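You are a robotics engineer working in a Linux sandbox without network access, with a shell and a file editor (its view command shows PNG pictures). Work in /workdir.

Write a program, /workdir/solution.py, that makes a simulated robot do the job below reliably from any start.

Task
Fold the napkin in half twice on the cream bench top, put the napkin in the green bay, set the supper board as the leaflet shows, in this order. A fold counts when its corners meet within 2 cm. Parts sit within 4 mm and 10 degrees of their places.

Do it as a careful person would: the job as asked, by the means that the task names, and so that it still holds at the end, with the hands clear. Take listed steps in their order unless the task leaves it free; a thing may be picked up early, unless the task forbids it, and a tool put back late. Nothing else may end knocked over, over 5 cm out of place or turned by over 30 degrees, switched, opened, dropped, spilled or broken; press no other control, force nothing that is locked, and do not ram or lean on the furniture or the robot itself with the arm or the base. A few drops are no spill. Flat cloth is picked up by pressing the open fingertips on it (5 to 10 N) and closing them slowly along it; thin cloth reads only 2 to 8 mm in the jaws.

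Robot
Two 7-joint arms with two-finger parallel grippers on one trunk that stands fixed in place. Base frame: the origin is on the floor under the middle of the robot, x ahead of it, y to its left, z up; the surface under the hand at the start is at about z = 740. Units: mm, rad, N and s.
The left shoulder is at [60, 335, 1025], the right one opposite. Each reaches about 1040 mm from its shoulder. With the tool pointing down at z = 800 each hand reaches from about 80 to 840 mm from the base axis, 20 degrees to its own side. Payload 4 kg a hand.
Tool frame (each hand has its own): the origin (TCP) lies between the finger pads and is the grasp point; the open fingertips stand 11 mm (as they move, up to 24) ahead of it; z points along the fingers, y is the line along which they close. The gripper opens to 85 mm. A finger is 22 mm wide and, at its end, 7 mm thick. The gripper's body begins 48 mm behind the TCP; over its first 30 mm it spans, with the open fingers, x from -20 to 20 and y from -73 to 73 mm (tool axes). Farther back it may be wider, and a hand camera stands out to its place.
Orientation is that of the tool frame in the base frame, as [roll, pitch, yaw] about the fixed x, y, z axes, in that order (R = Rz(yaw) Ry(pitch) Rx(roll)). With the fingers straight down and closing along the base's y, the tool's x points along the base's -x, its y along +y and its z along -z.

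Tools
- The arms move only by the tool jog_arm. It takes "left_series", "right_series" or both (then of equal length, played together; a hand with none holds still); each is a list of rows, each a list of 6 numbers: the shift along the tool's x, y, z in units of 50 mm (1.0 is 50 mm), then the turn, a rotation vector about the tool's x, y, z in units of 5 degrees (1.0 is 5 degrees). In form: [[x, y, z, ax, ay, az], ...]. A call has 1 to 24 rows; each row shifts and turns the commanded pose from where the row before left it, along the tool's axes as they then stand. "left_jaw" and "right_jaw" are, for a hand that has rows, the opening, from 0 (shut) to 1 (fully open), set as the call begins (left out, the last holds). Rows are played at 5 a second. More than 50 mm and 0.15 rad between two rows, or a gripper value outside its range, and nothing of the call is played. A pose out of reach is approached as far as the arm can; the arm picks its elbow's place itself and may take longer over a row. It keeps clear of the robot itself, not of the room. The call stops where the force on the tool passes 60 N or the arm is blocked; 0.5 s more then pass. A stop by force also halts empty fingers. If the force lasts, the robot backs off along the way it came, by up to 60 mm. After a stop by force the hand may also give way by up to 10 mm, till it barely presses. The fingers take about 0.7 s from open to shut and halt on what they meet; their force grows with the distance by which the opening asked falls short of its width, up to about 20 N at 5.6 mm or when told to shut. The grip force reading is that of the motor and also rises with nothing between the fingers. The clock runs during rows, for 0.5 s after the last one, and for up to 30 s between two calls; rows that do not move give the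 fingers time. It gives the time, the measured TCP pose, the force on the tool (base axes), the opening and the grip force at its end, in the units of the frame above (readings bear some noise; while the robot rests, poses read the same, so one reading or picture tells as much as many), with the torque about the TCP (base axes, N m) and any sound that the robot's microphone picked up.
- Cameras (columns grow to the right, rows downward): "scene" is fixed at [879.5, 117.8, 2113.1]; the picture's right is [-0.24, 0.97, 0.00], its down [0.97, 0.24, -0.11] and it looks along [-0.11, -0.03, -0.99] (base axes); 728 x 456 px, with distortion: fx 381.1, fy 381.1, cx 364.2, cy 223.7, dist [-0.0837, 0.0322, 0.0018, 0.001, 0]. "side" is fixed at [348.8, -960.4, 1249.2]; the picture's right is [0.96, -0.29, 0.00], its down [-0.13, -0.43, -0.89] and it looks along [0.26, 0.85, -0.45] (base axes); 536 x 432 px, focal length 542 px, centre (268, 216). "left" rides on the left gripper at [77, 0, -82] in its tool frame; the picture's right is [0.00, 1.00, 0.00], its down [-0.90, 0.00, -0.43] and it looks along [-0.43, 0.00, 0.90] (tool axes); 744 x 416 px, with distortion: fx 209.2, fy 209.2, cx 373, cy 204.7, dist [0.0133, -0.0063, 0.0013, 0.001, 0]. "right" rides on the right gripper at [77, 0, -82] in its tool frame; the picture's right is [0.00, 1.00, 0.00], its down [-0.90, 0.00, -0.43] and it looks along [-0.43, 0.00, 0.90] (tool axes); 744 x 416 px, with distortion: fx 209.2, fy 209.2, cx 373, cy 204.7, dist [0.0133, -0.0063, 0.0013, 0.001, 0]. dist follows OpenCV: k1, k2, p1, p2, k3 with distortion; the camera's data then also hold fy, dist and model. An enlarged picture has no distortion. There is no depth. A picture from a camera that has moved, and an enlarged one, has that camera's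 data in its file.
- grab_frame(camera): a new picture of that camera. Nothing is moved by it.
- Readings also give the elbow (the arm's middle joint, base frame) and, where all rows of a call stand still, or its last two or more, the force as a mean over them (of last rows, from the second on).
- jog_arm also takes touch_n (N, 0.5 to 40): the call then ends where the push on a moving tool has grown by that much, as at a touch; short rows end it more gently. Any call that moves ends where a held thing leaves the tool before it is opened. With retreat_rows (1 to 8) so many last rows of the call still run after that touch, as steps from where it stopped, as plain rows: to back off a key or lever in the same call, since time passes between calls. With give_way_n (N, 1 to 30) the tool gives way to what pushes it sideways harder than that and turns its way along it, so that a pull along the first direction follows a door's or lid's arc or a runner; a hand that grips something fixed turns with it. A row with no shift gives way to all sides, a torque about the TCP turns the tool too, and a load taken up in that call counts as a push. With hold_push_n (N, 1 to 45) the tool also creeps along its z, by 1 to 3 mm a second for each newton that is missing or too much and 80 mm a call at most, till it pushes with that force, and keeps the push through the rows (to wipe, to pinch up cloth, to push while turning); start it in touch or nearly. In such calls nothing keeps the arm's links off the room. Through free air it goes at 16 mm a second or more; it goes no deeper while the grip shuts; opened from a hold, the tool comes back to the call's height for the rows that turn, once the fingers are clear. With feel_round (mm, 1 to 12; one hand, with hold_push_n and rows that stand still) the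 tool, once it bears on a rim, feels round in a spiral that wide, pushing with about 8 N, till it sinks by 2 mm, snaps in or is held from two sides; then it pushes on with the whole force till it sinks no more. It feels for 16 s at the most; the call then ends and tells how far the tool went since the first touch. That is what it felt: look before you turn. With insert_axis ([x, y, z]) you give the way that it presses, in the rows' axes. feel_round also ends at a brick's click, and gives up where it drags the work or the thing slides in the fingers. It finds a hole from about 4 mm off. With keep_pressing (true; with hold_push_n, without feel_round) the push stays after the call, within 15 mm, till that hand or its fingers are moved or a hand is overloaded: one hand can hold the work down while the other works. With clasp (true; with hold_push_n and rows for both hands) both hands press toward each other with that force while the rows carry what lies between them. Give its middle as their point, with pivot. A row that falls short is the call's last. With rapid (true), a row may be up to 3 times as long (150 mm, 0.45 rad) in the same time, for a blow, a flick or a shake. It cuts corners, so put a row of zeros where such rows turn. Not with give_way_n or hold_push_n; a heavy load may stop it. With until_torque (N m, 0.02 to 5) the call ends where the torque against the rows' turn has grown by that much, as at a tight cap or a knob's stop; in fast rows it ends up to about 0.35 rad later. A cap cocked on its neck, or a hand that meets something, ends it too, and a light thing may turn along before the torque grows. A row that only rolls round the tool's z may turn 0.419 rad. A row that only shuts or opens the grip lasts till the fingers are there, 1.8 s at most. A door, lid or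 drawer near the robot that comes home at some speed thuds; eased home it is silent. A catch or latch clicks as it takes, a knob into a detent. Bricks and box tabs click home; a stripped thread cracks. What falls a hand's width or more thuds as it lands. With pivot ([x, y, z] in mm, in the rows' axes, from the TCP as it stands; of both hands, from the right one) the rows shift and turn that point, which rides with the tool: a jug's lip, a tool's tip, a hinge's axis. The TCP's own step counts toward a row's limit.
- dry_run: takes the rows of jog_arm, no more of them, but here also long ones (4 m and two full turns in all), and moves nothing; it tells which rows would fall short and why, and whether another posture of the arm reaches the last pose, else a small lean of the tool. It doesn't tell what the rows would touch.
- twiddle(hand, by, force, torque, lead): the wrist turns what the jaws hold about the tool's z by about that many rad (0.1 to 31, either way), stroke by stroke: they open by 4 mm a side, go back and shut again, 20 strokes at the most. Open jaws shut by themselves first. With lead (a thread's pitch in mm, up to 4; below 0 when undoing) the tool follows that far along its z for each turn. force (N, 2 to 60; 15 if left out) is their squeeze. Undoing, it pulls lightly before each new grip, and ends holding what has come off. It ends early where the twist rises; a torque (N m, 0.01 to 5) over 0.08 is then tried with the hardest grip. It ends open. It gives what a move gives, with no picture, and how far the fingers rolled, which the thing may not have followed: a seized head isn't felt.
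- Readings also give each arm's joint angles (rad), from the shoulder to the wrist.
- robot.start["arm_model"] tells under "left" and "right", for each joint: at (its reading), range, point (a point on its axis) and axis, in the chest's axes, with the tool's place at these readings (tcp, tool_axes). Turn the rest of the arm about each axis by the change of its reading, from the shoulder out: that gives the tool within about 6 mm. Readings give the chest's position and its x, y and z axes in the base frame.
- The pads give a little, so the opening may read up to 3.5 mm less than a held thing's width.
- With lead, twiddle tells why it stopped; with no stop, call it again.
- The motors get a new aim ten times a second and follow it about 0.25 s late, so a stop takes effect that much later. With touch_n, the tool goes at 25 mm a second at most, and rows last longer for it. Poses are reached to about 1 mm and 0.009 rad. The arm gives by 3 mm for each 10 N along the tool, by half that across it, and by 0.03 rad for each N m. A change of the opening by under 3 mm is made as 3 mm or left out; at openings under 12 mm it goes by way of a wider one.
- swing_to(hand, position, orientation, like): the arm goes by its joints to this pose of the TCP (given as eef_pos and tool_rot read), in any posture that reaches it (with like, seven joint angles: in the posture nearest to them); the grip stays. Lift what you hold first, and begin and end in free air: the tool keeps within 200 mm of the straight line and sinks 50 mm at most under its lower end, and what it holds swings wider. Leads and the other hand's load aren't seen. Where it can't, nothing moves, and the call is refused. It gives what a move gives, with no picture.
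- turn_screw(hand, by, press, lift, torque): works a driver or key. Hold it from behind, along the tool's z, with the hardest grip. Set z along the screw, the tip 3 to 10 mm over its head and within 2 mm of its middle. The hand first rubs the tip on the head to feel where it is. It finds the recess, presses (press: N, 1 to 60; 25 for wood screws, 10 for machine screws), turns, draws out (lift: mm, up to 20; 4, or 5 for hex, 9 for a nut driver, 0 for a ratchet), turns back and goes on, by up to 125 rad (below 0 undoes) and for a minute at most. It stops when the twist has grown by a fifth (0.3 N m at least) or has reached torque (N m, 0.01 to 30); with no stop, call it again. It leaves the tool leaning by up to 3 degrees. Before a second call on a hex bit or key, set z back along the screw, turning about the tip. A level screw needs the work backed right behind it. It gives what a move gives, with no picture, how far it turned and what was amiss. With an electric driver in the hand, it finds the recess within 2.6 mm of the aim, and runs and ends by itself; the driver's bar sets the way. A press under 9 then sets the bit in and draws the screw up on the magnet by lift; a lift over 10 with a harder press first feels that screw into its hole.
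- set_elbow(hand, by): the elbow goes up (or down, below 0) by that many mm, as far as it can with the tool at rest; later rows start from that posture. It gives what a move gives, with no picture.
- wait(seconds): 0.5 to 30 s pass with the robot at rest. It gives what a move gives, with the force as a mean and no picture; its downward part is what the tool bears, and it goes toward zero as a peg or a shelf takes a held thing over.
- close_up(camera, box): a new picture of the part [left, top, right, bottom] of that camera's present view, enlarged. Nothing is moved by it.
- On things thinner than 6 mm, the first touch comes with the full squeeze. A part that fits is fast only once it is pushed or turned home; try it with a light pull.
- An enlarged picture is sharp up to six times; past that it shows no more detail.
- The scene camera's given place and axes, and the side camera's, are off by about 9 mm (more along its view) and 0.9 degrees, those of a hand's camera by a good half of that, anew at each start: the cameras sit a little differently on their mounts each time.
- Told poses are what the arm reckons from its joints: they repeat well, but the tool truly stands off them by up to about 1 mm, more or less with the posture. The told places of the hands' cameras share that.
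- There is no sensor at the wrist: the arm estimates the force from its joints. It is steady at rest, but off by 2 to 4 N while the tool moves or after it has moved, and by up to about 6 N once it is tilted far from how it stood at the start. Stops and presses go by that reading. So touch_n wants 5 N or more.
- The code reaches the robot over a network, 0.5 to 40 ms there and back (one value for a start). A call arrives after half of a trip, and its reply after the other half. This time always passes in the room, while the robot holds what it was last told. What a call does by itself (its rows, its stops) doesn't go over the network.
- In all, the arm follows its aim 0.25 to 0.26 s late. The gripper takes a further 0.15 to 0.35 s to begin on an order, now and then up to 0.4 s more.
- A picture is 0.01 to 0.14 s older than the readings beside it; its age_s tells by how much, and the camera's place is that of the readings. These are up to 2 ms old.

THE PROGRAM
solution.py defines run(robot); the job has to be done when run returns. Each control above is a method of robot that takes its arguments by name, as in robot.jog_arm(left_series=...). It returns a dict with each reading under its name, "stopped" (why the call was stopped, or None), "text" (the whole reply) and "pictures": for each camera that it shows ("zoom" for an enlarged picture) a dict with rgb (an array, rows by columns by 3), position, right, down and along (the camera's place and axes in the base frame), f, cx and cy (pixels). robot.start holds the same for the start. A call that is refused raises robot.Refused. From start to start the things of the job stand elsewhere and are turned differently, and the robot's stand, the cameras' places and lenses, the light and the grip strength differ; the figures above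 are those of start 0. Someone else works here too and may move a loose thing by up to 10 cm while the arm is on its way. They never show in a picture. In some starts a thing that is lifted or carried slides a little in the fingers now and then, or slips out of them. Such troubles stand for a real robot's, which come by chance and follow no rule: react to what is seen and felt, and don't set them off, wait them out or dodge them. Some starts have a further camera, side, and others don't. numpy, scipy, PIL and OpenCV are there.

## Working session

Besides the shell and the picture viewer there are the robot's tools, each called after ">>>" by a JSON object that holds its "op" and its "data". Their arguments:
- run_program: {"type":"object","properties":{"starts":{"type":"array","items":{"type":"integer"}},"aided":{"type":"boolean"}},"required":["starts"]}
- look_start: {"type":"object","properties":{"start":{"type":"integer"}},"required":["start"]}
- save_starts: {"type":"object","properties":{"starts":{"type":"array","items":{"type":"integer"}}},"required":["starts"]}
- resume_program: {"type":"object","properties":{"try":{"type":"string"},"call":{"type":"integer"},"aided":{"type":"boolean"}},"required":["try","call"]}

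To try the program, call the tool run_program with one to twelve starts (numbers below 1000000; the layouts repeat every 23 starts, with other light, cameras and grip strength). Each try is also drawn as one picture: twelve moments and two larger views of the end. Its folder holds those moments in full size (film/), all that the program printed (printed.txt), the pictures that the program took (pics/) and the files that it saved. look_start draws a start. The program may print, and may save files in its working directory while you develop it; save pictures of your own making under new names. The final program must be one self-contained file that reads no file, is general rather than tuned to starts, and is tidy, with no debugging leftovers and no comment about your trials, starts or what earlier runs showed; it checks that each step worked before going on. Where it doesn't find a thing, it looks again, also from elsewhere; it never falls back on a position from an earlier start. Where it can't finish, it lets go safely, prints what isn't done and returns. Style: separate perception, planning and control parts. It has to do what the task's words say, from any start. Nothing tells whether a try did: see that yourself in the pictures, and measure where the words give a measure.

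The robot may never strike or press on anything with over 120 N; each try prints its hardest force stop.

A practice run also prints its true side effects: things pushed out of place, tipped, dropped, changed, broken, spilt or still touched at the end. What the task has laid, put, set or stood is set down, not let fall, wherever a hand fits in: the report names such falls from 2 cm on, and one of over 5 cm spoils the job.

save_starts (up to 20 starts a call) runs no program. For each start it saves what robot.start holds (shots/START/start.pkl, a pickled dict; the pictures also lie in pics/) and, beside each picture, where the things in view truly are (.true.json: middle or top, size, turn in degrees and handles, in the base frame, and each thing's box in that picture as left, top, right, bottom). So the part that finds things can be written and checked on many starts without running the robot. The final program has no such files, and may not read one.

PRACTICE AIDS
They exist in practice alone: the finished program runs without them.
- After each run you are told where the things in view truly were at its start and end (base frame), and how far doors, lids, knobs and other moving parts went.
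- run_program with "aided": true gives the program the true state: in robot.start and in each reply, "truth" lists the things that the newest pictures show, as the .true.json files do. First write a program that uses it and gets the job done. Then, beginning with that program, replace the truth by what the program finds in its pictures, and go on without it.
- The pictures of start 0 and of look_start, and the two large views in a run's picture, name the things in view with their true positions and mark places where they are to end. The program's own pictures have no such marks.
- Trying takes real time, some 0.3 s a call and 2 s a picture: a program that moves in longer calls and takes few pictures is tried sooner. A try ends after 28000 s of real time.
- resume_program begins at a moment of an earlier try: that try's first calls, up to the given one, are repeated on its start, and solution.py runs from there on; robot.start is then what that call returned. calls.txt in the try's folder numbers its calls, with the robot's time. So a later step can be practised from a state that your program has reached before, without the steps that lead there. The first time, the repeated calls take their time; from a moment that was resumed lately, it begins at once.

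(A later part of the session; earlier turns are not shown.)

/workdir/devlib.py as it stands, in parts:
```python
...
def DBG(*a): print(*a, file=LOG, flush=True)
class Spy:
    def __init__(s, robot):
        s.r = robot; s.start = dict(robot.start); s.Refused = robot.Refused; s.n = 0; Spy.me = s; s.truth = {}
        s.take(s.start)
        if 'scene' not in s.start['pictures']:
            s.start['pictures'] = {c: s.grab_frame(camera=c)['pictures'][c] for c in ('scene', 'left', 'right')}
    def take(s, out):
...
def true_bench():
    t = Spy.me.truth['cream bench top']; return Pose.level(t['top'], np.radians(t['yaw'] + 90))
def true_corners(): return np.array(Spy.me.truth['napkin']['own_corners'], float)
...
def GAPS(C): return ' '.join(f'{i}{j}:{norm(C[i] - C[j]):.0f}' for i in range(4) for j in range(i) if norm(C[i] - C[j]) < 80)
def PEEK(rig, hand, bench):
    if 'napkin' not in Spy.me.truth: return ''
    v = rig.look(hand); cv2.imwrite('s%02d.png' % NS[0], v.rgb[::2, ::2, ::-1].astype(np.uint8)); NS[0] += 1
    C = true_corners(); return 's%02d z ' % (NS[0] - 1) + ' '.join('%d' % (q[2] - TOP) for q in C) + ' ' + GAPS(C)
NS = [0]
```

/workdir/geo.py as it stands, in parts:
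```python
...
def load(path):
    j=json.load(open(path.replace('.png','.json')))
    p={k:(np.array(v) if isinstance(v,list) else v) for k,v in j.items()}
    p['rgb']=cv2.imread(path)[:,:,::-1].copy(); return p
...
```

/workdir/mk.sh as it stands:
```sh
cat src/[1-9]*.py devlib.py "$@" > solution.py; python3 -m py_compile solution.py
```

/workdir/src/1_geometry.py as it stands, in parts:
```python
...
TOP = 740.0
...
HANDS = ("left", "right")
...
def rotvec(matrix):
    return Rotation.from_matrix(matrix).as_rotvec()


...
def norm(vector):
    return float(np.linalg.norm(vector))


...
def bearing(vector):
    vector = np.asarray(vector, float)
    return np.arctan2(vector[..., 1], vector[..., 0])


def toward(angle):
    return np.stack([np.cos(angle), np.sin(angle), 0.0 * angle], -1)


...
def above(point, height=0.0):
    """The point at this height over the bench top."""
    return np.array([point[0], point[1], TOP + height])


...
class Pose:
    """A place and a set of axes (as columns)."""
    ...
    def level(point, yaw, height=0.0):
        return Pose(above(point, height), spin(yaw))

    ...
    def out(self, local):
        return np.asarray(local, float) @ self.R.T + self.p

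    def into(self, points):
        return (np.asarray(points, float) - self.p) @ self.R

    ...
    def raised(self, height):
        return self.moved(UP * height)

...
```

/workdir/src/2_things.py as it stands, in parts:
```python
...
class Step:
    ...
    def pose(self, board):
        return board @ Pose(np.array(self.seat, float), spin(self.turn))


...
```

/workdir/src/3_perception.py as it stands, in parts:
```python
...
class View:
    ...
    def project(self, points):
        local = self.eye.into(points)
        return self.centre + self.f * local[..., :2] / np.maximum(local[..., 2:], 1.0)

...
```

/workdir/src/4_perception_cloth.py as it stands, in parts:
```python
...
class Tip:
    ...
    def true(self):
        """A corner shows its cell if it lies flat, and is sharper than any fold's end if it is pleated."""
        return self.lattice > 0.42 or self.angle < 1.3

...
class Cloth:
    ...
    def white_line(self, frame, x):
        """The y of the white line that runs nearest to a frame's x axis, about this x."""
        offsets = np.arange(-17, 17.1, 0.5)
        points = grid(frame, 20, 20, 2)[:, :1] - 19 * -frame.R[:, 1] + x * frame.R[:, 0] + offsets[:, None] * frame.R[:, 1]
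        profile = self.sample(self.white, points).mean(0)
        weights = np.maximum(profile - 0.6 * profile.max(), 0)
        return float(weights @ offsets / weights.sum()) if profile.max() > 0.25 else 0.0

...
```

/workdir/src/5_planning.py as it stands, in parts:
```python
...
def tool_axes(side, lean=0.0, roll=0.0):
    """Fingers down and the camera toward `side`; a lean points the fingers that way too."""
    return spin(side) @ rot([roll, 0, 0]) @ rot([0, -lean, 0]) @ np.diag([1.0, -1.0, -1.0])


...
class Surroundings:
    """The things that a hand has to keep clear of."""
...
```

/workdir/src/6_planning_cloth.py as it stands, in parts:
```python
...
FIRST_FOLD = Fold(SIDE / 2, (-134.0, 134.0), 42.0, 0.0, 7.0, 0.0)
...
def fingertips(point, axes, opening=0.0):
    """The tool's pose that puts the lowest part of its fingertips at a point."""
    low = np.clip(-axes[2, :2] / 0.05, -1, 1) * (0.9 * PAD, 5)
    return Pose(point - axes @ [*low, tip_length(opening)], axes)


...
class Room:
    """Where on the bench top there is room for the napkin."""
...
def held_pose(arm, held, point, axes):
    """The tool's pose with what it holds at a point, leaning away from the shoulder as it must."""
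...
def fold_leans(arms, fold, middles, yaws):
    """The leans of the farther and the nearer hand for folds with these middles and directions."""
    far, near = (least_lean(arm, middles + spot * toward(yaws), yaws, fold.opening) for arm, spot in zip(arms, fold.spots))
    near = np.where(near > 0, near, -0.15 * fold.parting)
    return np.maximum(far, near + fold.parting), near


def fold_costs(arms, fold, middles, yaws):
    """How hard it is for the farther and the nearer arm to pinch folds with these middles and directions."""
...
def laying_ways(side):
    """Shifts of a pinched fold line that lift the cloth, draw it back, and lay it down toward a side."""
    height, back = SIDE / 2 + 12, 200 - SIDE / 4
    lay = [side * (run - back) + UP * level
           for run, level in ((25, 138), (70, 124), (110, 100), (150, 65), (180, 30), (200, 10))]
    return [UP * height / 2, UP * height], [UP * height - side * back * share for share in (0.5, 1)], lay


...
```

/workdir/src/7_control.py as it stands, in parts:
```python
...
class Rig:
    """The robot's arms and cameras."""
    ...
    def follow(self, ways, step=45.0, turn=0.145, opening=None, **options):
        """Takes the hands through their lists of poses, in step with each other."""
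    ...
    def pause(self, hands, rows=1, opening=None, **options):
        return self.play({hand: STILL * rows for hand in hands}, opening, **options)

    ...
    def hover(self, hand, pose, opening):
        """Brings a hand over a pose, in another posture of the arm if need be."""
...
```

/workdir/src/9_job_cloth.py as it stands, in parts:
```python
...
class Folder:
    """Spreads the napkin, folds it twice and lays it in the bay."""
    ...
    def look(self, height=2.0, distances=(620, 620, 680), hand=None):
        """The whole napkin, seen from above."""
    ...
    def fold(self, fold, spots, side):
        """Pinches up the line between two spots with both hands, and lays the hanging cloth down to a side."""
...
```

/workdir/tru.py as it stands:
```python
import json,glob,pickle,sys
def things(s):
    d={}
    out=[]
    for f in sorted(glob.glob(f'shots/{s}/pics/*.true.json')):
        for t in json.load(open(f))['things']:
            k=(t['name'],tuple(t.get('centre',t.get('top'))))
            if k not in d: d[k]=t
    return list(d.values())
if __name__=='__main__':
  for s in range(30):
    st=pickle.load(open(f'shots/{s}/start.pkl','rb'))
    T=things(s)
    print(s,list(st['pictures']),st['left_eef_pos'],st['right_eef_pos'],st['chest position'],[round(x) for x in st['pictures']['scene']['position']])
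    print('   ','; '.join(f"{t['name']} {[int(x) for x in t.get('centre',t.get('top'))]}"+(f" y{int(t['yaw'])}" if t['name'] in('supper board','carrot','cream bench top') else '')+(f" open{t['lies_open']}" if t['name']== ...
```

```bash
cd /workdir && for s in 0 2 5 18 7; do echo "== $s"; sed -n '/^SPREAD/,$p' runs/051_start$s/log.txt | cut -c1-170 | grep -v "press" ; done
```

```text
== 0
SPREAD 120
  spots [1.  5.8]
  pinch left 2.3 5.9
  pinch right 2.1 18.8
  at [2, 1] [1.6, 2.3] s00 z 26 41 25 23 10:35 32:7
  at [1, 1] [1.6, 2.3] s01 z 27 45 29 27 10:38 32:10
  at [1, 1] [1.6, 2.3] s02 z 1 1 4 8 10:32 32:12
o06 t284 n151 0.50  box 155 307 | -169,90,1 -200,96,1 -50,371,4 -41,377,9 10:32 32:12
FOLD1 151
  berth [-190.8  218.2] 42 shift 49 turn 67 [28.6 -3.3] 0.37
o07 t302 n160 0.49  box 154 305 | -30,146,1 -49,122,1 -227,378,2 -229,389,11 10:31 32:14
  pinch left 5.3 1.1
  pinch right 8.1 12.2
   STOP 176 row 5 (left hand): the held thing left the tool; the commanded pose is now the measu
  at [78, 74] [7.1, 4.4] s03 z 1 3 1 5 10:43 32:8
  at [1, 1] [7.1, 4.4] s04 z 1 1 3 8 10:56 20:30 21:39 30:46 31:59 32:24
  at [1, 1] [7.1, 4.4] s05 z 1 0 6 14 10:62 20:50 21:23 30:42 31:32 32:13
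o08 t358 n193 0.28  box 160 169 | -221,316,1 -246,259,0 -255,280,6 -251,288,16 10:62 20:50 21:24 30:44 31:33 32:13
FOLD2 193
  delivery left [-112.9  200.     0. ] [-162.7 -128.7   22. ] -90
o09 t372 n202 0.28  box 167 171 | -88,309,1 -153,260,1 -134,286,5 -126,293,15 20:52 21:32 30:44 31:45 32:15
  pinch left 6.4 4.8
   s06 z 1 1 1 5 20:62 21:33 30:47 31:46 32:15
   5.3 s07 z 13 13 14 17 20:61 21:27 30:46 31:43 32:16
o10 t401 n218 0.25  box 151 155 | -22,-37,13 -93,12,12 -73,-12,14 -59,-19,17 20:57 21:31 30:41 31:46 32:16
  in bay [ 3.7 -8.6] -12
o11 t414 n227 0.27  box 163 166 | -21,-26,13 -93,12,12 -74,-9,15 -60,-14,21 20:56 21:28 30:42 31:43 32:16
DONE 227
== 2
SPREAD 419
  spots [-1.4  2. ]
  pinch left 1.9 19.8
  pinch right 1.9 19.6
  at [3, 0] [1.9, 1.9] s00 z 27 38 25 24 10:18 32:23
  at [1, 1] [1.9, 1.9] s01 z 28 44 28 28 10:24 32:26
  at [1, 1] [1.9, 1.9] s02 z 5 1 2 1 10:19 32:6
o23 t836 n450 0.47  box 149 304 | -113,124,5 -130,129,1 -53,433,2 -50,428,1 10:18 32:6
FOLD1 450
  berth [-154.5  283.6] 31 shift 12 turn 43 [28.6 -3.3] 0.26
o24 t854 n459 0.47  box 148 302 | -14,180,4 -30,171,1 -164,453,3 -159,451,3 10:19 32:5
  pinch left 4.9 0.8
  pinch right 4.6 1.3
  at [6, 1] [4.6, 4.9] s03 z 47 34 35 41 10:32 20:17 21:18 30:19 31:25 32:12
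  at [1, 1] [4.6, 4.9] s04 z 47 35 35 40 10:35 20:28 21:18 30:31 31:22 32:7
  at [1, 1] [4.6, 4.9] s05 z 1 1 1 1 10:37 20:21 21:25 30:18 31:26 32:3
o25 t907 n491 0.24  box 151 156 | -102,349,1 -139,348,1 -119,363,1 -117,361,1 10:37 20:22 21:25 30:19 31:26 32:3
FOLD2 491
  delivery left [-110.  210.    0.] [-158. -119.   22.] -90
o26 t920 n500 0.24  box 152 155 | -93,312,1 -129,302,1 -113,321,2 -110,320,2 10:37 20:22 21:25 30:19 31:26 32:3
  pinch left 8.7 4.0
   s06 z 1 0 1 2 10:45 20:28 21:23 30:25 31:23 32:4
   7.6 s07 z 13 13 13 14 10:40 20:26 21:17 30:23 31:17 32:6
o27 t949 n516 0.22  box 136 154 | -33,-9,13 -69,2,12 -52,5,14 -52,0,15 10:38 20:25 21:17 30:22 31:17 32:5
  in bay [  5.6 -15. ] 0
o28 t961 n525 0.22  box 141 153 | -19,-15,13 -54,-2,12 -37,0,14 -37,-4,15 10:38 20:24 21:17 30:21 31:18 32:5
DONE 525
== 5
SPREAD 118
  spots [-0.6 -6.3]
  pinch right 2.0 37.8
  pinch left 1.6 38.2
  at [3, 1] [1.6, 2.0] s00 z 24 23 32 20 21:10 30:17
  at [1, 1] [1.6, 2.0] s01 z 31 25 32 27 21:9 30:29
  at [1, 1] [1.6, 2.0] s02 z 8 2 2 1 21:8 30:12
o06 t265 n149 0.48  box 151 306 | -221,362,8 31,181,2 28,172,2 -229,356,1 21:9 30:12
FOLD1 149
  berth [-176.2  209.9] 14 shift 36 turn -40 [27.2 -3.3] 0.29
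o07 t283 n158 0.48  box 150 306 | -147,379,8 -54,85,3 -61,80,2 -157,380,1 21:9 30:12
  pinch right 4.0 38.0
  pinch left 2.9 37.1
  at [5, 1] [2.9, 4.0] s03 z 53 38 35 36 10:49 20:55 21:11 30:26 31:29 32:33
  at [1, 1] [2.9, 4.0] s04 z 57 37 37 37 10:57 20:62 21:9 30:30 31:33 32:37
  at [1, 1] [2.9, 4.0] s05 z 7 1 1 1 10:44 20:51 21:11 30:29 31:25 32:28
o08 t338 n191 0.26  box 154 159 | -93,275,7 -132,261,1 -140,268,1 -116,280,1 10:42 20:48 21:11 30:24 31:25 32:28
FOLD2 191
  delivery right [-106.6  200.     0. ] [-153.2 -129.2   22. ] -90
o09 t352 n200 0.27  box 158 161 | -104,313,7 -128,279,1 -138,281,1 -124,304,1 10:42 20:47 21:11 30:23 31:25 32:27
  pinch right 5.2 4.1
   s06 z 5 1 1 1 10:37 20:48 21:13 30:26 31:18 32:25
   3.2 s07 z 19 13 12 13 10:34 20:33 21:6 30:24 31:22 32:17
o10 t378 n215 0.24  box 146 168 | -32,-13,19 -64,-33,12 -65,-26,13 -54,-9,13 10:39 20:36 21:6 30:23 31:26 32:20
  in bay [12.7 -2.7] 4
o11 t389 n224 0.24  box 147 170 | -15,-12,19 -50,-29,12 -50,-23,13 -37,-8,13 10:39 20:37 21:6 30:23 31:25 32:20
DONE 224
== 18
SPREAD 105
  spots [0.6 3.9]
  pinch left 2.0 22.6
  pinch right 6.0 2.5
   STOP 121 row 4 (right hand): the held thing left the tool; the commanded pose is now the meas
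  at [105, 104] [0.0, 2.0] s00 z 1 13 1 3 
  at [1, 0] [0.0, 2.0] s01 z 1 14 35 31 32:4
  at [0, 1] [0.0, 2.0] s02 z 1 14 11 4 
o04 t257 n136 0.42  box 170 243 | -54,236,1 -244,392,14 -137,531,12 -70,475,4 
FOLD1 136
  berth [-138.3  369.5] 30 shift 0 turn 31 [28.6 -3.3] 0.21
o05 t275 n145 0.45  box 183 273 | -3,282,1 -246,340,13 -181,538,3 -119,505,8 32:71
  pinch left 6.0 2.9
  pinch right 4.0 2.8
   STOP 161 row 6 (left hand): the held thing left the tool; the commanded pose is now the measu
  at [60, 52] [3.2, 5.2] s03 z 1 115 3 2 32:64
  at [0, 1] [3.2, 5.2] s04 z 14 172 3 1 32:27
  at [1, 1] [3.6, 5.2] s05 z 1 18 4 1 32:29
o06 t336 n178 0.26  box 153 195 | -224,346,1 -183,268,15 -184,474,4 -156,470,1 32:28
FOLD2 178
  delivery right [-115.8  210.     0. ] [-163.1 -119.1   22. ] -135
o07 t350 n187 0.30  box 191 192 | -177,236,1 -196,129,25 -89,350,4 -57,346,1 32:32
  pinch right 5.2 6.2
   s06 z 1 32 2 1 32:29
   4.8 s07 z 19 32 34 31 20:77 32:24
o08 t383 n204 0.23  box 150 165 | -146,-31,15 -210,-92,40 -87,22,31 -63,21,24 32:25
  in bay [  4.7 -26.3] 11
o09 t396 n213 0.24  box 140 183 | -121,-38,14 -211,-90,38 -48,10,14 -25,0,16 32:26
DONE 213
== 7
SPREAD 98
  spots [-0.1  5. ]
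  pinch left 2.0 31.5
  pinch right 2.0 31.9
  at [1, 0] [2.0, 2.0] s00 z 26 28 23 22 10:30 32:8
  at [0, 1] [2.0, 2.0] s01 z 29 32 22 24 10:57 32:11
  at [1, 1] [2.0, 2.0] s02 z 1 0 1 3 10:30 32:3
o05 t252 n128 0.48  box 150 307 | -133,69,1 -154,90,0 -98,383,1 -95,381,3 10:30 32:4
FOLD1 128
  berth [-190.5  236.2] 26 shift 0 turn 32 [18.5 -3.3] 0.16
o06 t269 n137 0.48  box 150 307 | -59,119,1 -87,124,0 -179,409,1 -176,408,3 10:29 32:4
  short right [-13.  -33.6  65.2]
the napkin is out of reach
```

```bash
cd /workdir && cat mont.py om.py && python3 mont.py runs/051_start0 4 400 300 'o05.png' 's0[0-2].png' 'o06.png' 'o07.png' 's0[3-5].png' 'o08.png' 's0[67].png' && echo ok
```

```text
import sys,glob,cv2,numpy as np,os
# mont.py [run dir|-] cols cellw cellh pattern...
d=sys.argv[1]
if d=='-': d=sorted(glob.glob('runs/*'))[-1]
cols,w,h=map(int,sys.argv[2:5])
fs=[]
for p in sys.argv[5:] or ['pics/*.png']:
    fs+=sorted(glob.glob(os.path.join(d,p)))
fs=[f for f in fs if '/000_' not in f]
ims=[]
for f in fs:
    im=cv2.imread(f); k=min(w/im.shape[1],h/im.shape[0]); im=cv2.resize(im,None,fx=k,fy=k,interpolation=cv2.INTER_AREA)
    c=np.zeros((h,w,3),np.uint8); c[:im.shape[0],:im.shape[1]]=im[:h,:w]
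    cv2.putText(c,os.path.basename(f)[:-4],(4,14),0,.5,(0,255,255),1); ims.append(c)
while len(ims)%cols: ims.append(ims[0]*0)
cv2.imwrite('v/m.png',np.vstack([np.hstack(ims[i:i+cols]) for i in range(0,len(ims),cols)])); print(d,len(fs))
import sys,glob,cv2,numpy as np,os
# om.py runprefix [cell]  -> montage of o*.png, one try after another
ds=sorted(glob.glob(f'runs/{sys.argv[1]}*')); w=int(sys.argv[2]) if len(sys.argv)>2 else 250
pat=sys.argv[3] if len(sys.argv)>3 else 'o*.png'
cols=1500//w; ims=[]
for d in ds:
    for f in sorted(glob.glob(d+'/'+pat)):
        im=cv2.resize(cv2.imread(f),(w,w),interpolation=cv2.INTER_AREA); cv2.putText(im,d.split('start')[1]+' '+os.path.basename(f)[:-4],(3,14),0,.5,(0,0,0),2); ims.append(im)
while len(ims)%cols: ims.append(ims[0]*0)
cv2.imwrite('v/m.png',np.vstack([np.hstack(ims[i:i+cols]) for i in range(0,len(ims),cols)]))
runs/051_start0 12
ok
```

View /workdir/v/m.png

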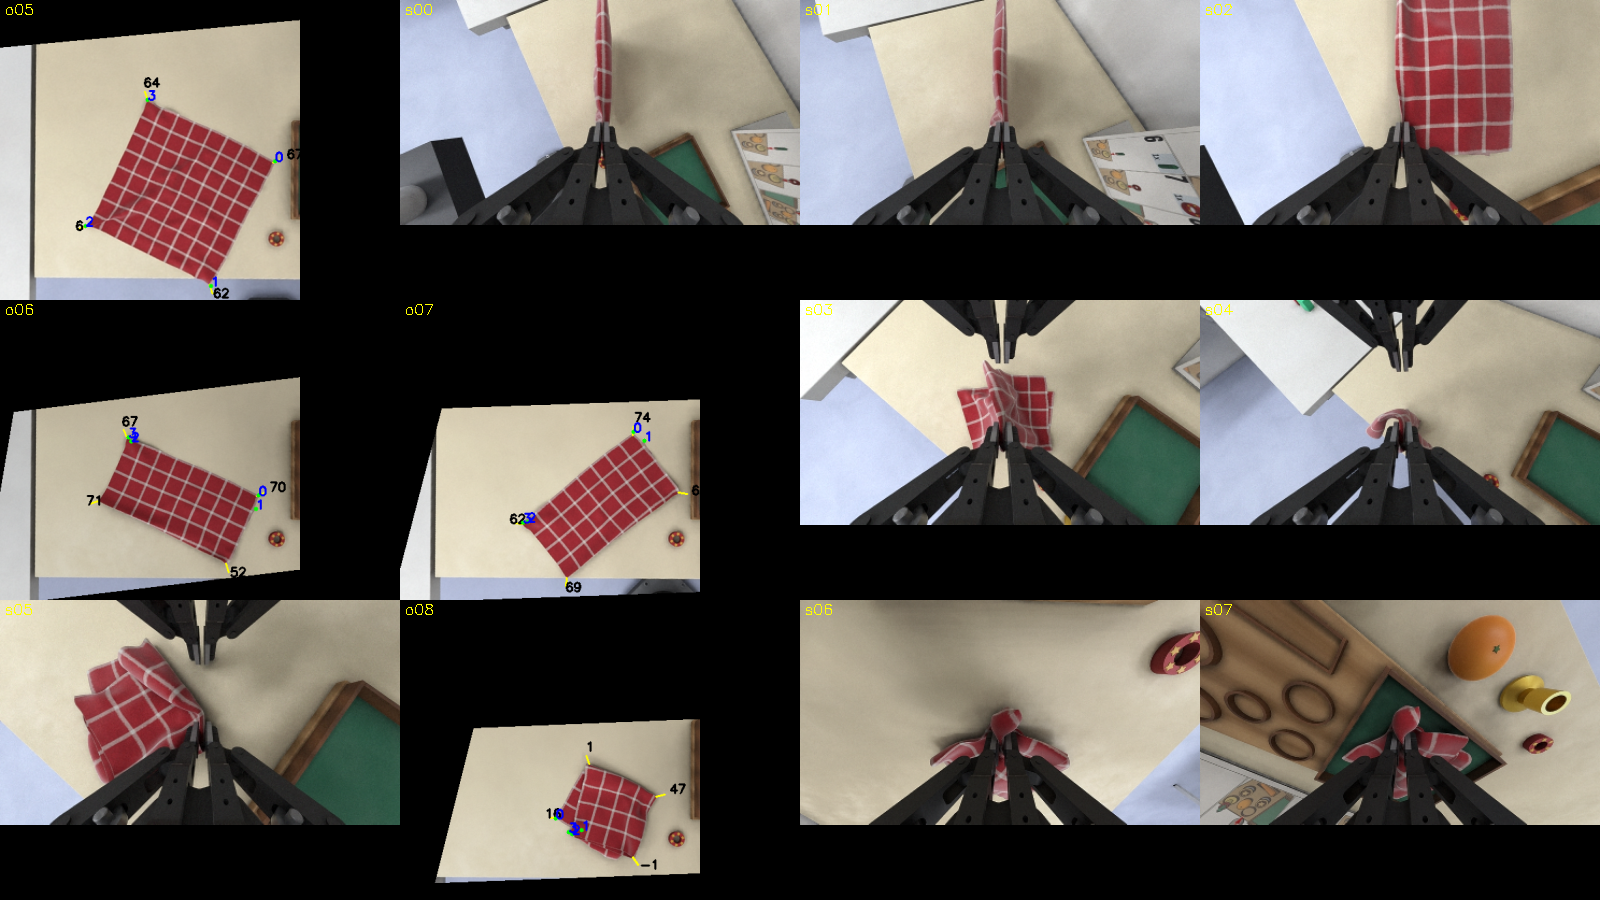

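```bash
cd /workdir && sed -n 1,75p src/8_job_board.py && cat src/1_geometry.py | sed -n 1,116p && ls shots/*/pics/*side.png | tr '\n' ' '
```

```text
# ======================================================================================
# The job
# ======================================================================================

class Workplace:
    """Finds the bench and the board, and calibrates the hands' cameras on the board."""

    def __init__(self, rig):
        self.rig = rig
        rig.rest(*HANDS)
        rough = self.search_board()
        seats = rough.out([105, 0, DECK])
        self.near, self.far = sorted(HANDS, key=lambda hand: norm(seats - rig.arms[hand].shoulder))
        self.board = self.calibrate(rough)
        self.bench = self.locate_bench()

    def search_board(self):
        rig = self.rig
        board = find_board(rig.look("scene"))
        for hand, side in ((hand, side) for side in (0.0, 0.7, -0.7) for hand in HANDS):
            if board is not None:
                return board
            spot = above(rig.arms[hand].shoulder + 650 * toward(side))
            board = find_board(rig.view_from_above(hand, spot, 520, 600))
            rig.rest(hand)
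        raise Failure("the supper board was not found")

    def overview(self, hand, board):
        """A view of the whole board, from which the camera's colour cast is taken."""
        rig = self.rig
        view = rig.view_from_above(hand, board.p, 420, 200)
        rig.tints[hand] += bench_colour(view, board) - BENCH_COLOUR
        return view

    def calibrate(self, board):
        rig, hand = self.rig, self.near
        for _ in range(3):
            views = [self.overview(hand, board)]
            board = find_board(views[0]) or board
            board, _, _ = fit_board(views, board, rig.mounts[hand], (16, 8))
            seats = board.out([105, 0, DECK])
            views += [rig.view_from_above(hand, seats, 260, 105, turn, lean)
                      for turn, lean in ((0, 0.25), (1.2, 0.1), (-1.2, 0.1))]
            board, mount, agree = fit_board(views, board, rig.mounts[hand], (12, 8, 4, 3, 2), free_mount=True)
            if agree > 700:
                break
        else:
            raise Failure("the hand's camera could not be calibrated on the board")
        rig.mounts[hand] = mount
        rig.rest(hand)
        views = [self.overview(self.far, board), rig.view_from_above(self.far, board.p, 300, 140, lean=0.3)]
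        _, mount, agree = fit_board(views, board, np.zeros(6), (16, 10, 6, 3, 2), False, True)
        if agree > 250:
            rig.mounts[self.far] = mount
        rig.rest(self.far)
        return board

    def locate_bench(self):
        """The bench from the fixed camera, shifted by that camera's error at the board."""
        view = self.rig.look("scene")
        seen = find_board(view) or self.board
        self.rig.tints["scene"] += bench_colour(view, seen) - BENCH_COLOUR
        return find_bench(view, seen).moved(self.board.p - seen.p)

    def refit_board(self, view, hand):
        """Follows the board, which is loose, in a view of a part of it. Returns whether it showed."""
        for reaches, enough in (((3, 2), 90), ((12, 6, 3, 2), 160)):
            board, _, agree = fit_board([view], self.board, self.rig.mounts[hand], reaches)
            DBG("  refit", reaches, agree, board.p - self.board.p)
            if agree > enough:
                self.board = board
                return True
        return False


"""Folds a napkin twice, lays it in the green bay and sets the supper board.

Parts of this file: geometry, knowledge of the things, perception, planning, control, the job.
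Lengths are in mm and angles in rad. Heights named z count from the floor, others from the bench.
"""
from dataclasses import dataclass, replace
from itertools import combinations, product

import cv2
import numpy as np
from scipy.optimize import least_squares
from scipy.spatial.transform import Rotation

# ======================================================================================
# Geometry
# ======================================================================================

TOP = 740.0
UP = np.array([0.0, 0.0, 1.0])
HANDS = ("left", "right")


class Failure(Exception):
    """A step could not be done."""


def other(hand):
    return HANDS[1 - HANDS.index(hand)]


def rot(vector):
    return Rotation.from_rotvec(vector).as_matrix()


def rotvec(matrix):
    return Rotation.from_matrix(matrix).as_rotvec()


def spin(angle):
    return rot(UP * angle)


def norm(vector):
    return float(np.linalg.norm(vector))


def unit(vector):
    return np.asarray(vector, float) / max(norm(vector), 1e-9)


def wrap(angle, period=2 * np.pi):
    return (angle + period / 2) % period - period / 2


def bearing(vector):
    vector = np.asarray(vector, float)
    return np.arctan2(vector[..., 1], vector[..., 0])


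def toward(angle):
    return np.stack([np.cos(angle), np.sin(angle), 0.0 * angle], -1)


def flat(vector):
    return np.array([vector[0], vector[1], 0.0])


def above(point, height=0.0):
    """The point at this height over the bench top."""
    return np.array([point[0], point[1], TOP + height])


@dataclass
class Pose:
    """A place and a set of axes (as columns)."""
    p: np.ndarray
    R: np.ndarray

    @staticmethod
    def level(point, yaw, height=0.0):
        return Pose(above(point, height), spin(yaw))

    @property
    def yaw(self):
        return bearing(self.R[:, 0])

    def out(self, local):
        return np.asarray(local, float) @ self.R.T + self.p

    def into(self, points):
        return (np.asarray(points, float) - self.p) @ self.R

    def __matmul__(self, other):
        return Pose(self.out(other.p), self.R @ other.R)

    def inverse(self):
        return Pose(-self.p @ self.R, self.R.T)

    def moved(self, shift):
        return Pose(self.p + shift, self.R)

    def raised(self, height):
        return self.moved(UP * height)

    def blend(self, other, share):
        return Pose(self.p + share * (other.p - self.p),
                    self.R @ rot(share * rotvec(self.R.T @ other.R)))


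def lathe(profile, count=48):
    """Points on a solid of revolution about z, from its (radius, height) profile."""
    angle = np.linspace(0, 2 * np.pi, count, endpoint=False)
    return np.vstack([np.c_[r * np.cos(angle), r * np.sin(angle), np.full(count, h)]
                      for r, h in profile])


shots/0/pics/000_side.png shots/1/pics/000_side.png shots/10/pics/000_side.png shots/11/pics/000_side.png shots/12/pics/000_side.png shots/13/pics/000_side.png shots/14/pics/000_side.png shots/15/pics/000_side.png shots/16/pics/000_side.png shots/17/pics/000_side.png shots/18/pics/000_side.png shots/19/pics/000_side.png shots/2/pics/000_side.png shots/20/pics/000_side.png shots/21/pics/000_side.png shots/22/pics/000_side.png shots/23/pics/000_side.png shots/24/pics/000_side.png shots/25/pics/000_side.png shots/26/pics/000_side.png shots/27/pics/000_side.png shots/28/pics/000_side.png shots/29/pics/000_side.png shots/3/pics/000_side.png shots/4/pics/000_side.png shots/5/pics/000_side.png shots/6/pics/000_side.png shots/7/pics/000_side.png shots/8/pics/000_side.png shots/9/pics/000_side.png 
```

```bash
cd /workdir && sed -n 1,110p src/5_planning.py; cat runs/051_start0/calls.txt | sed -n 121,152p | cut -c1-150
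```

```text
# ======================================================================================
# Planning
# ======================================================================================

OPENING = 85.0
WRIST = 310.0       # from the TCP back to the wrist
REACH = 715.0       # the farthest that the wrist should be from the shoulder
PAD = 11.0          # half a finger's width
HOVER = 75.0        # how far over its grasp a hand stops to look
SPARE = 12.0        # how much wider than a part the fingers open


def tip_length(opening):
    """How far the fingertips stand ahead of the TCP."""
    return float(np.interp(opening, (0, 25, 42, 64, 85), (23.9, 23.9, 22.0, 17.6, 11.0)))


def tool_axes(side, lean=0.0, roll=0.0):
    """Fingers down and the camera toward `side`; a lean points the fingers that way too."""
    return spin(side) @ rot([roll, 0, 0]) @ rot([0, -lean, 0]) @ np.diag([1.0, -1.0, -1.0])


class Arm:
    """What an arm can reach."""

    def __init__(self, model, chest):
        self.shoulder = np.array(model["point"][1]) + chest
        self.roll_sign = np.sign(np.dot(model["axis"][6], model["tool_axes"][2]))

    def stretch(self, pose):
        return norm(pose.out([0, 0, -WRIST]) - self.shoulder)

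    def reaches(self, *poses):
        return all(self.stretch(pose) < REACH for pose in poses)

    def outward(self, point):
        return bearing(point - self.shoulder)

    def way(self, start, goal, last_joint):
        """Poses from start to goal that roll the wrist the way which keeps it off its stops."""
        change = Rotation.from_matrix(start.R.T @ goal.R).as_quat()
        twist = wrap(2 * np.arctan2(change[2], change[3]))
        swing = rotvec(start.R.T @ goal.R @ spin(-twist))
        drift = wrap(self.outward(goal.p) - self.outward(start.p))
        twist = min((twist, twist - np.sign(twist) * 2 * np.pi),
                    key=lambda turn: abs(last_joint + self.roll_sign * (turn + drift)))
        count = int(1 + np.hypot(twist, norm(swing)) / 0.28)
        return [Pose(start.p + share * (goal.p - start.p), start.R @ rot(share * swing) @ spin(share * twist))
                for share in np.arange(1, count + 1) / count]

    def rest_pose(self):
        side = np.sign(self.shoulder[1]) * 0.75
        return Pose(above(self.shoulder + 370 * toward(side), 360), tool_axes(side, 0.2))

    def vantage(self, camera, point, distance, turn=0.0, lean=0.44, aim=0.12):
        """A tool pose whose camera faces the point from about this far, leaning as much as it must."""
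        side = self.outward(point)
        for extra in np.arange(0, 0.9, 0.04):
            axes = rot(-(lean + extra) * toward(side + np.pi / 2)) @ tool_axes(side + turn)
            sight = axes @ camera.R @ unit([0, -aim, 1])
            pose = Pose(point - distance * sight - axes @ camera.p, axes)
            if self.reaches(pose):
                break
        while not self.reaches(pose):
            pose = pose.moved(-10 * toward(side))
        return pose


def gripper_points(opening):
    """Points on the outside of the fingers, the gripper's body and the camera, in the tool frame."""
    tip, half = tip_length(opening), opening / 2
    sections = [(PAD, half, tip), (PAD, half + 7, tip), (PAD, half + 12, tip - 12), (PAD, half + 13, tip - 30),
                (18, half + 28, tip - 48), (20, 25, -48), (20, 73, -55), (38, 60, -90)]
    points = [(sx * x, sy * y, z) for x, y, z in sections for sx in (-1, 0, 1) for sy in (-1, 1)]
    points += [(x, y, z) for x, z in ((50, -72), (75, -64), (100, -72)) for y in (-24, 0, 24)]
    return np.array(points, float)


def columns(part):
    """Rows of x, y, radius and top z of upright cylinders that hold a part."""
    kind, pose = part.kind, part.pose
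    if kind is CARROT:
        centres = pose.out([(x, 0, 9) for x in np.linspace(-45, 45, 7)])
        return np.c_[centres[:, :2], np.linspace(15, 10, 7), centres[:, 2] + np.linspace(17, 7, 7)]
    centres = pose.out([(0, 0, h) for h in np.linspace(0, kind.height, 4)])
    top = centres[:, 2].max() + kind.radius * norm(pose.R[:2, 2])
    return np.c_[centres[:, :2], np.full(4, kind.radius), np.full(4, top)]


class Surroundings:
    """The things that a hand has to keep clear of."""

    def __init__(self, bench, board, parts):
        self.bench, self.board = bench, board
        self.columns = np.vstack([np.array([[0.0, 0.0, 0.0, 0.0]])] + [columns(part) for part in parts])

    def clearance(self, points):
        """The least distance from these points to the parts, the board and its bay."""
        aside = np.linalg.norm(points[:, None, :2] - self.columns[:, :2], axis=2) - self.columns[:, 2]
        least = np.maximum(aside, points[:, None, 2] - self.columns[:, 3]).min()
        local = self.board.into(points)
        for middle, half, top in (((0, 0), BOARD_HALF, DECK - 4), (BAY_MIDDLE[:2], (BAY_HALF + 6,) * 2, BAY_WALL + 6)):
            aside = (np.abs(local[:, :2] - middle) - half).max(1)
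            least = min(least, np.maximum(aside, local[:, 2] - top).min())
        return float(least)

    def cost(self, points):
        """Grows as the points come near a thing, or near the leaflet at the back of the bench."""
        local = self.bench.into(points)
        beyond = max(0.0, np.max(local[:, 0] - 0.3 * local[:, 2]) - 30)
121 233.6 s jog_arm
122 235.6 s jog_arm
123 239.0 s jog_arm
124 239.7 s jog_arm
125 240.8 s jog_arm
126 243.3 s jog_arm
127 244.3 s jog_arm
128 250.0 s jog_arm
129 250.7 s jog_arm
130 251.4 s jog_arm
131 253.1 s jog_arm
132 255.5 s jog_arm
133 256.4 s jog_arm
134 259.1 s jog_arm
135 259.8 s jog_arm
136 261.9 s jog_arm
137 262.8 s jog_arm
138 262.9 s close_up
139 264.9 s jog_arm
140 265.9 s jog_arm
141 265.9 s close_up
142 270.8 s jog_arm
143 271.7 s jog_arm
144 271.7 s close_up
145 273.6 s jog_arm
146 275.1 s jog_arm
147 281.0 s jog_arm
148 281.7 s jog_arm
149 284.0 s jog_arm
150 284.7 s jog_arm
151 284.7 s close_up
152 290.6 s jog_arm
```

```bash
cd /workdir && cat >> devlib.py <<'EOF'
def SIDEV(rig, point, half=130, tag='', cam='side'):
    v = rig.look(cam, point + np.array([(sx * half, sy * half, sz * half * 0.6) for sx in (-1, 1) for sy in (-1, 1) for sz in (-1, 1)]) * 0.62)
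    im = v.rgb[..., ::-1].astype(np.uint8).copy(); C = true_corners()
    for i, q in enumerate(v.project(C)): cv2.putText(im, str(i), tuple(int(x) for x in q), 0, .5, (255, 0, 0), 2)
    cv2.putText(im, tag, (60, 18), 0, .6, (0, 0, 0), 2); cv2.imwrite('s%02d.png' % NS[0], im); NS[0] += 1
    return 's%02d %s z ' % (NS[0] - 1, tag) + ' '.join('%d' % (q[2] - TOP) for q in C) + ' ' + GAPS(C)
class FakePlace:
    def __init__(s, rig):
        s.rig = rig; rig.look('scene'); s.bench = true_bench()
        t = Spy.me.truth['supper board']; s.board = Pose.level(t.get('centre', t.get('top')), np.radians(t['yaw']))
def quick(robot):
    rig = Rig(Spy(robot)); place = FakePlace(rig)
    f = Folder.__new__(Folder); f.place, f.rig = place, rig; f.middle = above(true_corners().mean(0))
    if norm(true_corners() - true_corners().mean(0)) < 400: f.middle = above(Spy.me.truth['napkin']['centre'])
    f.hands = sorted(HANDS, key=lambda hand: -norm(f.middle - rig.arms[hand].shoulder))
    f.arms = [rig.arms[h] for h in f.hands]; f.hand, f.arm = f.hands[1], f.arms[1]; f.last = None
    f.room = Room(Surroundings(place.bench, place.board, []))
    return rig, f
EOF
python3 - <<'EOF'
import json
print([ (t['name'], {k:v for k,v in t.items() if k not in ('name','box')}) for t in (lambda d: d if isinstance(d,list) else d['things'])(json.load(open('/workdir/shots/0/pics/000_scene.true.json'))) if 'board' in t['name'] or 'napkin' in t['name']])
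EOF
cat > e52.py <<'EOF'
def run(robot):
    rig, f = quick(robot); C = true_corners(); bench = f.place.bench
    mid = above(C.mean(0)); yaw0 = bearing(C[1] - C[0] + C[2] - C[3])
    yaw = min((yaw0 + k * np.pi / 2 for k in range(4)), key=lambda y: fold_costs(f.arms, FIRST_FOLD, mid[None], np.array([y]))[0])
    frame = Pose.level(mid, yaw); fold = FIRST_FOLD
    cloth = f.look(); spots = [frame.out([x, cloth.white_line(frame, x), 0]) for x in fold.spots]
    side = np.sign(frame.into(f.arm.shoulder)[1]); yaw = bearing(spots[1] - spots[0])
    leans = fold_leans(f.arms, fold, mid, np.array(yaw)); DBG(np.degrees(leans), np.degrees(yaw), side)
    pinches = [fingertips(above(spot), tool_axes(yaw, float(lean))) for spot, lean in zip(spots, leans)]
    for hand, pinch in zip(f.hands, pinches): rig.hover(hand, pinch, fold.opening)
    for hand, pinch in list(zip(f.hands, pinches))[::-1]:
        rig.pinch(hand, pinch, fold.opening, 0, fold.push)
        DBG(SIDEV(rig, above(spots[0], 20), 170, 'pinch ' + hand))
    for shifts, step in zip(laying_ways(side * toward(yaw + np.pi / 2)), (25, 20, 16)):
        for shift in shifts:
            ways = {hand: [held_pose(arm, pinch.into(above(spot)), above(spot) + shift, pinch.R)] for hand, arm, spot, pinch in zip(f.hands, f.arms, spots, pinches)}
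            rig.follow(ways, step=step)
            DBG([round(np.degrees(norm(rotvec(ways[h][0].R.T @ p.R)))) for h, p in zip(f.hands, pinches)], SIDEV(rig, above(spots[0] + 0.7 * shift, 70), 190, '%d' % shift[2]))
    rig.pause(HANDS, 4, 22)
    rig.follow({hand: [rig.pose(hand).raised(70)] for hand in HANDS}, step=14)
    DBG(SIDEV(rig, above(spots[0] + 0.5 * shift, 20), 170, 'end'))
EOF
sh mk.sh e52.py
```

```text
[('napkin', {'centre': [689.0, 391.0, 754.0], 'corners': [[620.0, 516.0, 741.0], [560.0, 374.0, 747.0], [667.0, 270.0, 744.0], [774.0, 428.0, 754.0]], 'top_z': 787.0, 'own_corners': [[719.0, 417.0, 740.0], [767.0, 352.0, 741.0], [667.0, 270.0, 744.0], [620.0, 516.0, 741.0]], 'lies_open': 0.35}), ('supper board', {'centre': [730.0, -40.0, 753.0], 'size': [410.0, 216.0, 26.0], 'yaw': -90.0, 'tilt': 0, 'foot_top_z': [740.0, 766.0]})]
```

>>> {"op": "resume_program", "data": {"try": "051_start0", "call": 120, "aided": true}}

```text
start 0: the program crashed; ended at 226 s after 4 calls; force stops 0; side effects: none; picture: runs/052_start0/film.png
truly, at the start (base frame, mm): napkin middle [689.0, 391.0, 754.0], its own corners [[719.0, 417.0, 740.0], [767.0, 352.0, 741.0], [667.0, 270.0, 744.0], [620.0, 516.0, 741.0]], 35% lying open; cream bench top top [840.0, 130.0, 740.0], turned -90.0 degrees; green bay top [730.0, 60.0, 752.0], turned -90.0 degrees; milk bottle middle [681.0, -400.0, 786.0], turned -165.0 degrees; candle holder middle [556.0, 103.0, 757.0], turned 154.0 degrees; clementine middle [570.0, 15.0, 760.0], turned -110.0 degrees; mince pie middle [563.0, -109.0, 751.0], turned -1.0 degrees; mince pie middle [565.0, -211.0, 751.0], turned -168.0 degrees; candle middle [641.0, -319.0, 766.0], turned 61.0 degrees; candle ring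 middle [579.0, 197.0, 744.0], turned -71.0 degrees; carrot middle [768.0, -303.0, 749.0], turned 20.0 degrees; candle rest middle [555.0, -290.0, 748.0], turned -90.0 degrees; supper board middle [730.0, -40.0, 753.0], turned -90.0 degrees
truly, at the end (base frame, mm): napkin middle [679.0, 407.0, 742.0], its own corners [[749.0, 200.0, 742.0], [474.0, 339.0, 738.0], [605.0, 616.0, 747.0], [884.0, 480.0, 745.0]], 95% lying open; cream bench top top [840.0, 130.0, 740.0], turned -90.0 degrees; green bay top [730.0, 60.0, 752.0], turned -90.0 degrees; milk bottle middle [681.0, -400.0, 786.0], turned -165.0 degrees; candle holder middle [556.0, 103.0, 757.0], turned 154.0 degrees; clementine middle [570.0, 15.0, 760.0], turned -110.0 degrees; mince pie middle [563.0, -109.0, 751.0], turned -1.0 degrees; mince pie middle [565.0, -211.0, 751.0], turned -168.0 degrees; candle middle [641.0, -319.0, 766.0], turned 61.0 degrees; candle ring middle [579.0, 197.0, 744.0], turned -71.0 degrees; carrot middle [768.0, -303.0, 749.0], turned 20.0 degrees
Traceback (most recent call last):
  File "solution.py", line 2168, in run
    rig, f = quick(robot); C = true_corners(); bench = f.place.bench
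             ~~~~~^^^^^^^
  File "solution.py", line 2160, in quick
    rig = Rig(Spy(robot)); place = FakePlace(rig)
                                   ~~~~~~~~~^^^^^
  File "solution.py", line 2158, in __init__
    t = Spy.me.truth['supper board']; s.board = Pose.level(t.get('centre', t.get('top')), np.radians(t['yaw']))
        ~~~~~~~~~~~~^^^^^^^^^^^^^^^^
KeyError: 'supper board'
```

```bash
cd /workdir && python3 - <<'EOF'
s=open('devlib.py').read()
s=s.replace("t = Spy.me.truth['supper board']; s.board = Pose.level(t.get('centre', t.get('top')), np.radians(t['yaw']))","s.board = Pose.level(s.bench.out([-110, -170, 0]), s.bench.yaw - np.pi / 2)")
open('devlib.py','w').write(s)
EOF
sh mk.sh e52.py
```

```text
(no output)
```

>>> {"op": "resume_program", "data": {"try": "051_start0", "call": 120, "aided": true}}

```text
start 0: the program crashed; ended at 247 s after 16 calls; force stops 0; side effects: napkin is still touched; picture: runs/053_start0/film.png
truly, at the start (base frame, mm): napkin middle [689.0, 391.0, 754.0], its own corners [[719.0, 417.0, 740.0], [767.0, 352.0, 741.0], [667.0, 270.0, 744.0], [620.0, 516.0, 741.0]], 35% lying open; cream bench top top [840.0, 130.0, 740.0], turned -90.0 degrees; green bay top [730.0, 60.0, 752.0], turned -90.0 degrees; milk bottle middle [681.0, -400.0, 786.0], turned -165.0 degrees; candle holder middle [556.0, 103.0, 757.0], turned 154.0 degrees; clementine middle [570.0, 15.0, 760.0], turned -110.0 degrees; mince pie middle [563.0, -109.0, 751.0], turned -1.0 degrees; mince pie middle [565.0, -211.0, 751.0], turned -168.0 degrees; candle middle [641.0, -319.0, 766.0], turned 61.0 degrees; candle ring middle [579.0, 197.0, 744.0], turned -71.0 degrees; carrot middle [768.0, -303.0, 749.0], turned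 20.0 degrees; candle rest middle [555.0, -290.0, 748.0], turned -90.0 degrees; supper board middle [730.0, -40.0, 753.0], turned -90.0 degrees
truly, at the end (base frame, mm): napkin middle [677.0, 412.0, 742.0], its own corners [[755.0, 208.0, 742.0], [475.0, 341.0, 735.0], [617.0, 618.0, 744.0], [867.0, 501.0, 744.0]], 92% lying open; cream bench top top [840.0, 130.0, 740.0], turned -90.0 degrees; green bay top [730.0, 60.0, 752.0], turned -90.0 degrees; milk bottle middle [681.0, -400.0, 786.0], turned -165.0 degrees; candle holder middle [556.0, 103.0, 757.0], turned 154.0 degrees; clementine middle [570.0, 15.0, 760.0], turned -110.0 degrees; mince pie middle [563.0, -109.0, 751.0], turned -1.0 degrees; mince pie middle [565.0, -211.0, 751.0], turned -168.0 degrees; candle middle [641.0, -319.0, 766.0], turned 61.0 degrees; candle ring middle [579.0, 197.0, 744.0], turned -71.0 degrees; carrot middle [768.0, -303.0, 749.0], turned 20.0 degrees; supper board middle [730.0, -40.0, 753.0], turned -90.0 degrees
Traceback (most recent call last):
  File "solution.py", line 2179, in run
    DBG(SIDEV(rig, above(spots[0], 20), 170, 'pinch ' + hand))
        ~~~~~^^^^^^^^^^^^^^^^^^^^^^^^^^^^^^^^^^^^^^^^^^^^^^^^
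  File "solution.py", line 2150, in SIDEV
    v = rig.look(cam, point + np.array([(sx * half, sy * half, sz * half * 0.6) for sx in (-1, 1) for sy in (-1, 1) for sz in (-1, 1)]) * 0.62)
  File "solution.py", line 1385, in look
    lens = self.lenses[camera]
           ~~~~~~~~~~~^^^^^^^^
KeyError: 'side'
```

```bash
cd /workdir; cut -c1-150 runs/053_start0/log.txt; python3 mont.py runs/053_start0 4 480 386 's*.png'
```

```text
o00 t227 n7 0.94  box 300 302 | -91,70,2 -366,209,-2 -235,486,7 44,350,5 
[24.4 -0. ] 65.0003614471619 1.0
   press left bias 1.0 off [ 0.3 -0.4 -0.8] [-1.7, 0.3, 5.0] lean 0
  pinch left 2.1 20.1Traceback (most recent call last):
  File "/workdir/mont.py", line 16, in <module>
    cv2.imwrite('v/m.png',np.vstack([np.hstack(ims[i:i+cols]) for i in range(0,len(ims),cols)])); print(d,len(fs))
                          ~~~~~~~~~^^^^^^^^^^^^^^^^^^^^^^^^^^^^^^^^^^^^^^^^^^^^^^^^^^^^^^^^^^^^
    return _nx.concatenate(arrs, 0, dtype=dtype, casting=casting)
           ~~~~~~~~~~~~~~~^^^^^^^^^^^^^^^^^^^^^^^^^^^^^^^^^^^^^^^
ValueError: need at least one array to concatenate
```

```bash
cd /workdir && sed -i "s/for c in ('scene', 'left', 'right')}/for c in ('scene', 'left', 'right', 'side')}/; s/if 'scene' not in s.start\['pictures'\]:/if 'scene' not in s.start['pictures'] or s.start.get('time', 0) > 0:/" devlib.py && cat t25.py | head -60; sh mk.sh e52.py
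```

```text
# mock run: kinematic robot, recorded or synthetic looks.  t25.py run_dir first_look last_look
import sys,re,os,glob,json,pickle,time
os.chdir('/workdir'); src=open('solution.py').read().replace("open('log.txt', 'w')","sys.stdout")
exec(compile(src,'solution.py','exec'))
from tru import things
def SNAPC(*a): return ''
def PEEK(*a): return ''
CURE=CLOSED=0
def pic(path):
    j=json.load(open(path.replace('.png','.json'))); j['rgb']=cv2.imread(path)[:,:,::-1].copy(); return j
class Bot:
    Refused=KeyError
    def __init__(s,st): s.start=st; s.r={k:v for k,v in st.items() if k!='pictures'}; s.r['stopped']=None; s.worst=0
    def jog_arm(s,**k):
        r=s.r=dict(s.r)
        for h in HANDS:
            if h+'_series' not in k: continue
            P=Pose(np.array(r[h+'_eef_pos'],float),Rotation.from_euler('xyz',r[h+'_tool_rot']).as_matrix())
            for row in k[h+'_series']:
                assert norm(row[:3])<=1.001 and norm(row[3:])*np.radians(5)<=.1501,row
                Q=P@Pose(np.array(row[:3])*50,rot(np.radians(5)*np.array(row[3:])))
                if k.get('touch_n') and Q.out([0,0,22])[2]<TOP+3: break
                P=Q; st=ARMS[h].stretch(P)
                if st>735: print('   !! stretch',h,round(st),BENCH.into(P.p))
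            r[h+'_eef_pos']=P.p.tolist(); r[h+'_tool_rot']=Rotation.from_matrix(P.R).as_euler('xyz').tolist()
            if h+'_jaw' in k: r[h+'_width']=max(2.1,85*k[h+'_jaw'])
        return r
class Fake:
    red,yellow='r','y'
    def __init__(s,fr,hx,hy): s.fr,s.h=fr,(hx,hy)
    def sample(s,im,pts):
        l=s.fr.into(pts)[...,:2]; ins=(np.abs(l)<s.h).all(-1); line=(np.abs(wrap(l,39.))<2.5).any(-1)&(np.abs(l)<np.array(s.h)-8).all(-1)
        return np.where(ins&~line,1.,.05).astype(np.float32) if im=='r' else np.where(ins,0.,.2).astype(np.float32)
d=sys.argv[1]; s=int(d.split('start')[1]); T=things(s); g=lambda n:[t for t in T if t['name']==n]
st=pickle.load(open(f'shots/{s}/start.pkl','rb'))
b=g('cream bench top')[0]; BENCH=bench=Pose.level(b['top'],np.radians(b['yaw']+90))
bd=g('green bay')[0]; board=Pose.level(bd['top'],np.radians(bd['yaw'])); board=board.moved(board.R@[100,0,0])
parts=[Part(k,Pose.level(t['centre'],np.radians(t.get('yaw',0)))) for k in {s.kind for s in LEAFLET} for t in g(k.name)]
parts=[p for p in parts if bench.into(p.pose.p)[1]<70 or p.kind.name!='candle ring']
L=[l for l in open(f'runs/{d}/log.txt') if re.match(r'o\d\d ',l)]; F=sorted(glob.glob(f'runs/{d}/pics/*_zoom.png'))[-len(L):]
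LOOKS=list(zip(L,F))[int(sys.argv[2]):int(sys.argv[3])+1]
class Place: pass
place=Place(); place.bench,place.board=bench,board; place.rig=Rig(Spy(Bot(st))); ARMS=place.rig.arms
state={}
class Mock(Folder):
    def find(s): return np.array(g('napkin')[0]['centre'])
    def look(s,height=2.,distances=(),hand=None):
        if LOOKS:
            l,f=LOOKS.pop(0); C=bench.out(np.array([[float(x) for x in w.split(',')] for w in l.split('|')[1].split()[:4]])); print(l[:3])
            v=View(pic(f),np.zeros(6),(0,0)); pts=grid(Pose.level(bench.out([100,400,0]),0),150,150,10); r=v.sample(v.red,pts); y=v.sample(v.yellow,pts); ok=r<np.nanpercentile(r,30)
            v=View(pic(f),np.zeros(6),(np.nanmedian(r[ok])-0.05,np.nanmedian(y[ok])-0.2)); s.cloth=Cloth(v,Pose.level(C.mean(0),bench.yaw,2),380)
        else:
            fr=state.setdefault('fr',Pose.level(bench.out([-170,300,0]),bench.yaw)); s.cloth=Cloth(Fake(fr,*state.setdefault('h',[154,154])),Pose.level(fr.p,bench.yaw,height),380)
        s.middle=s.cloth.middle; return s.cloth
    def draw(s,pulls):
        super().draw(pulls)
        if len(pulls)==2: state['fr']=Pose.level(s.middle+27*unit(sum(toward(p.headings[-1]) for p in pulls.values())),pulls['left'].headings[-1]+np.pi/4)
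    def shove(s,a,b,*k,**kk):
        r=super().shove(a,b,*k,**kk); state['fr']=b@a.inverse()@state['fr'] if r else state['fr']; return r
    def fold(s,fold,spots,side):
```

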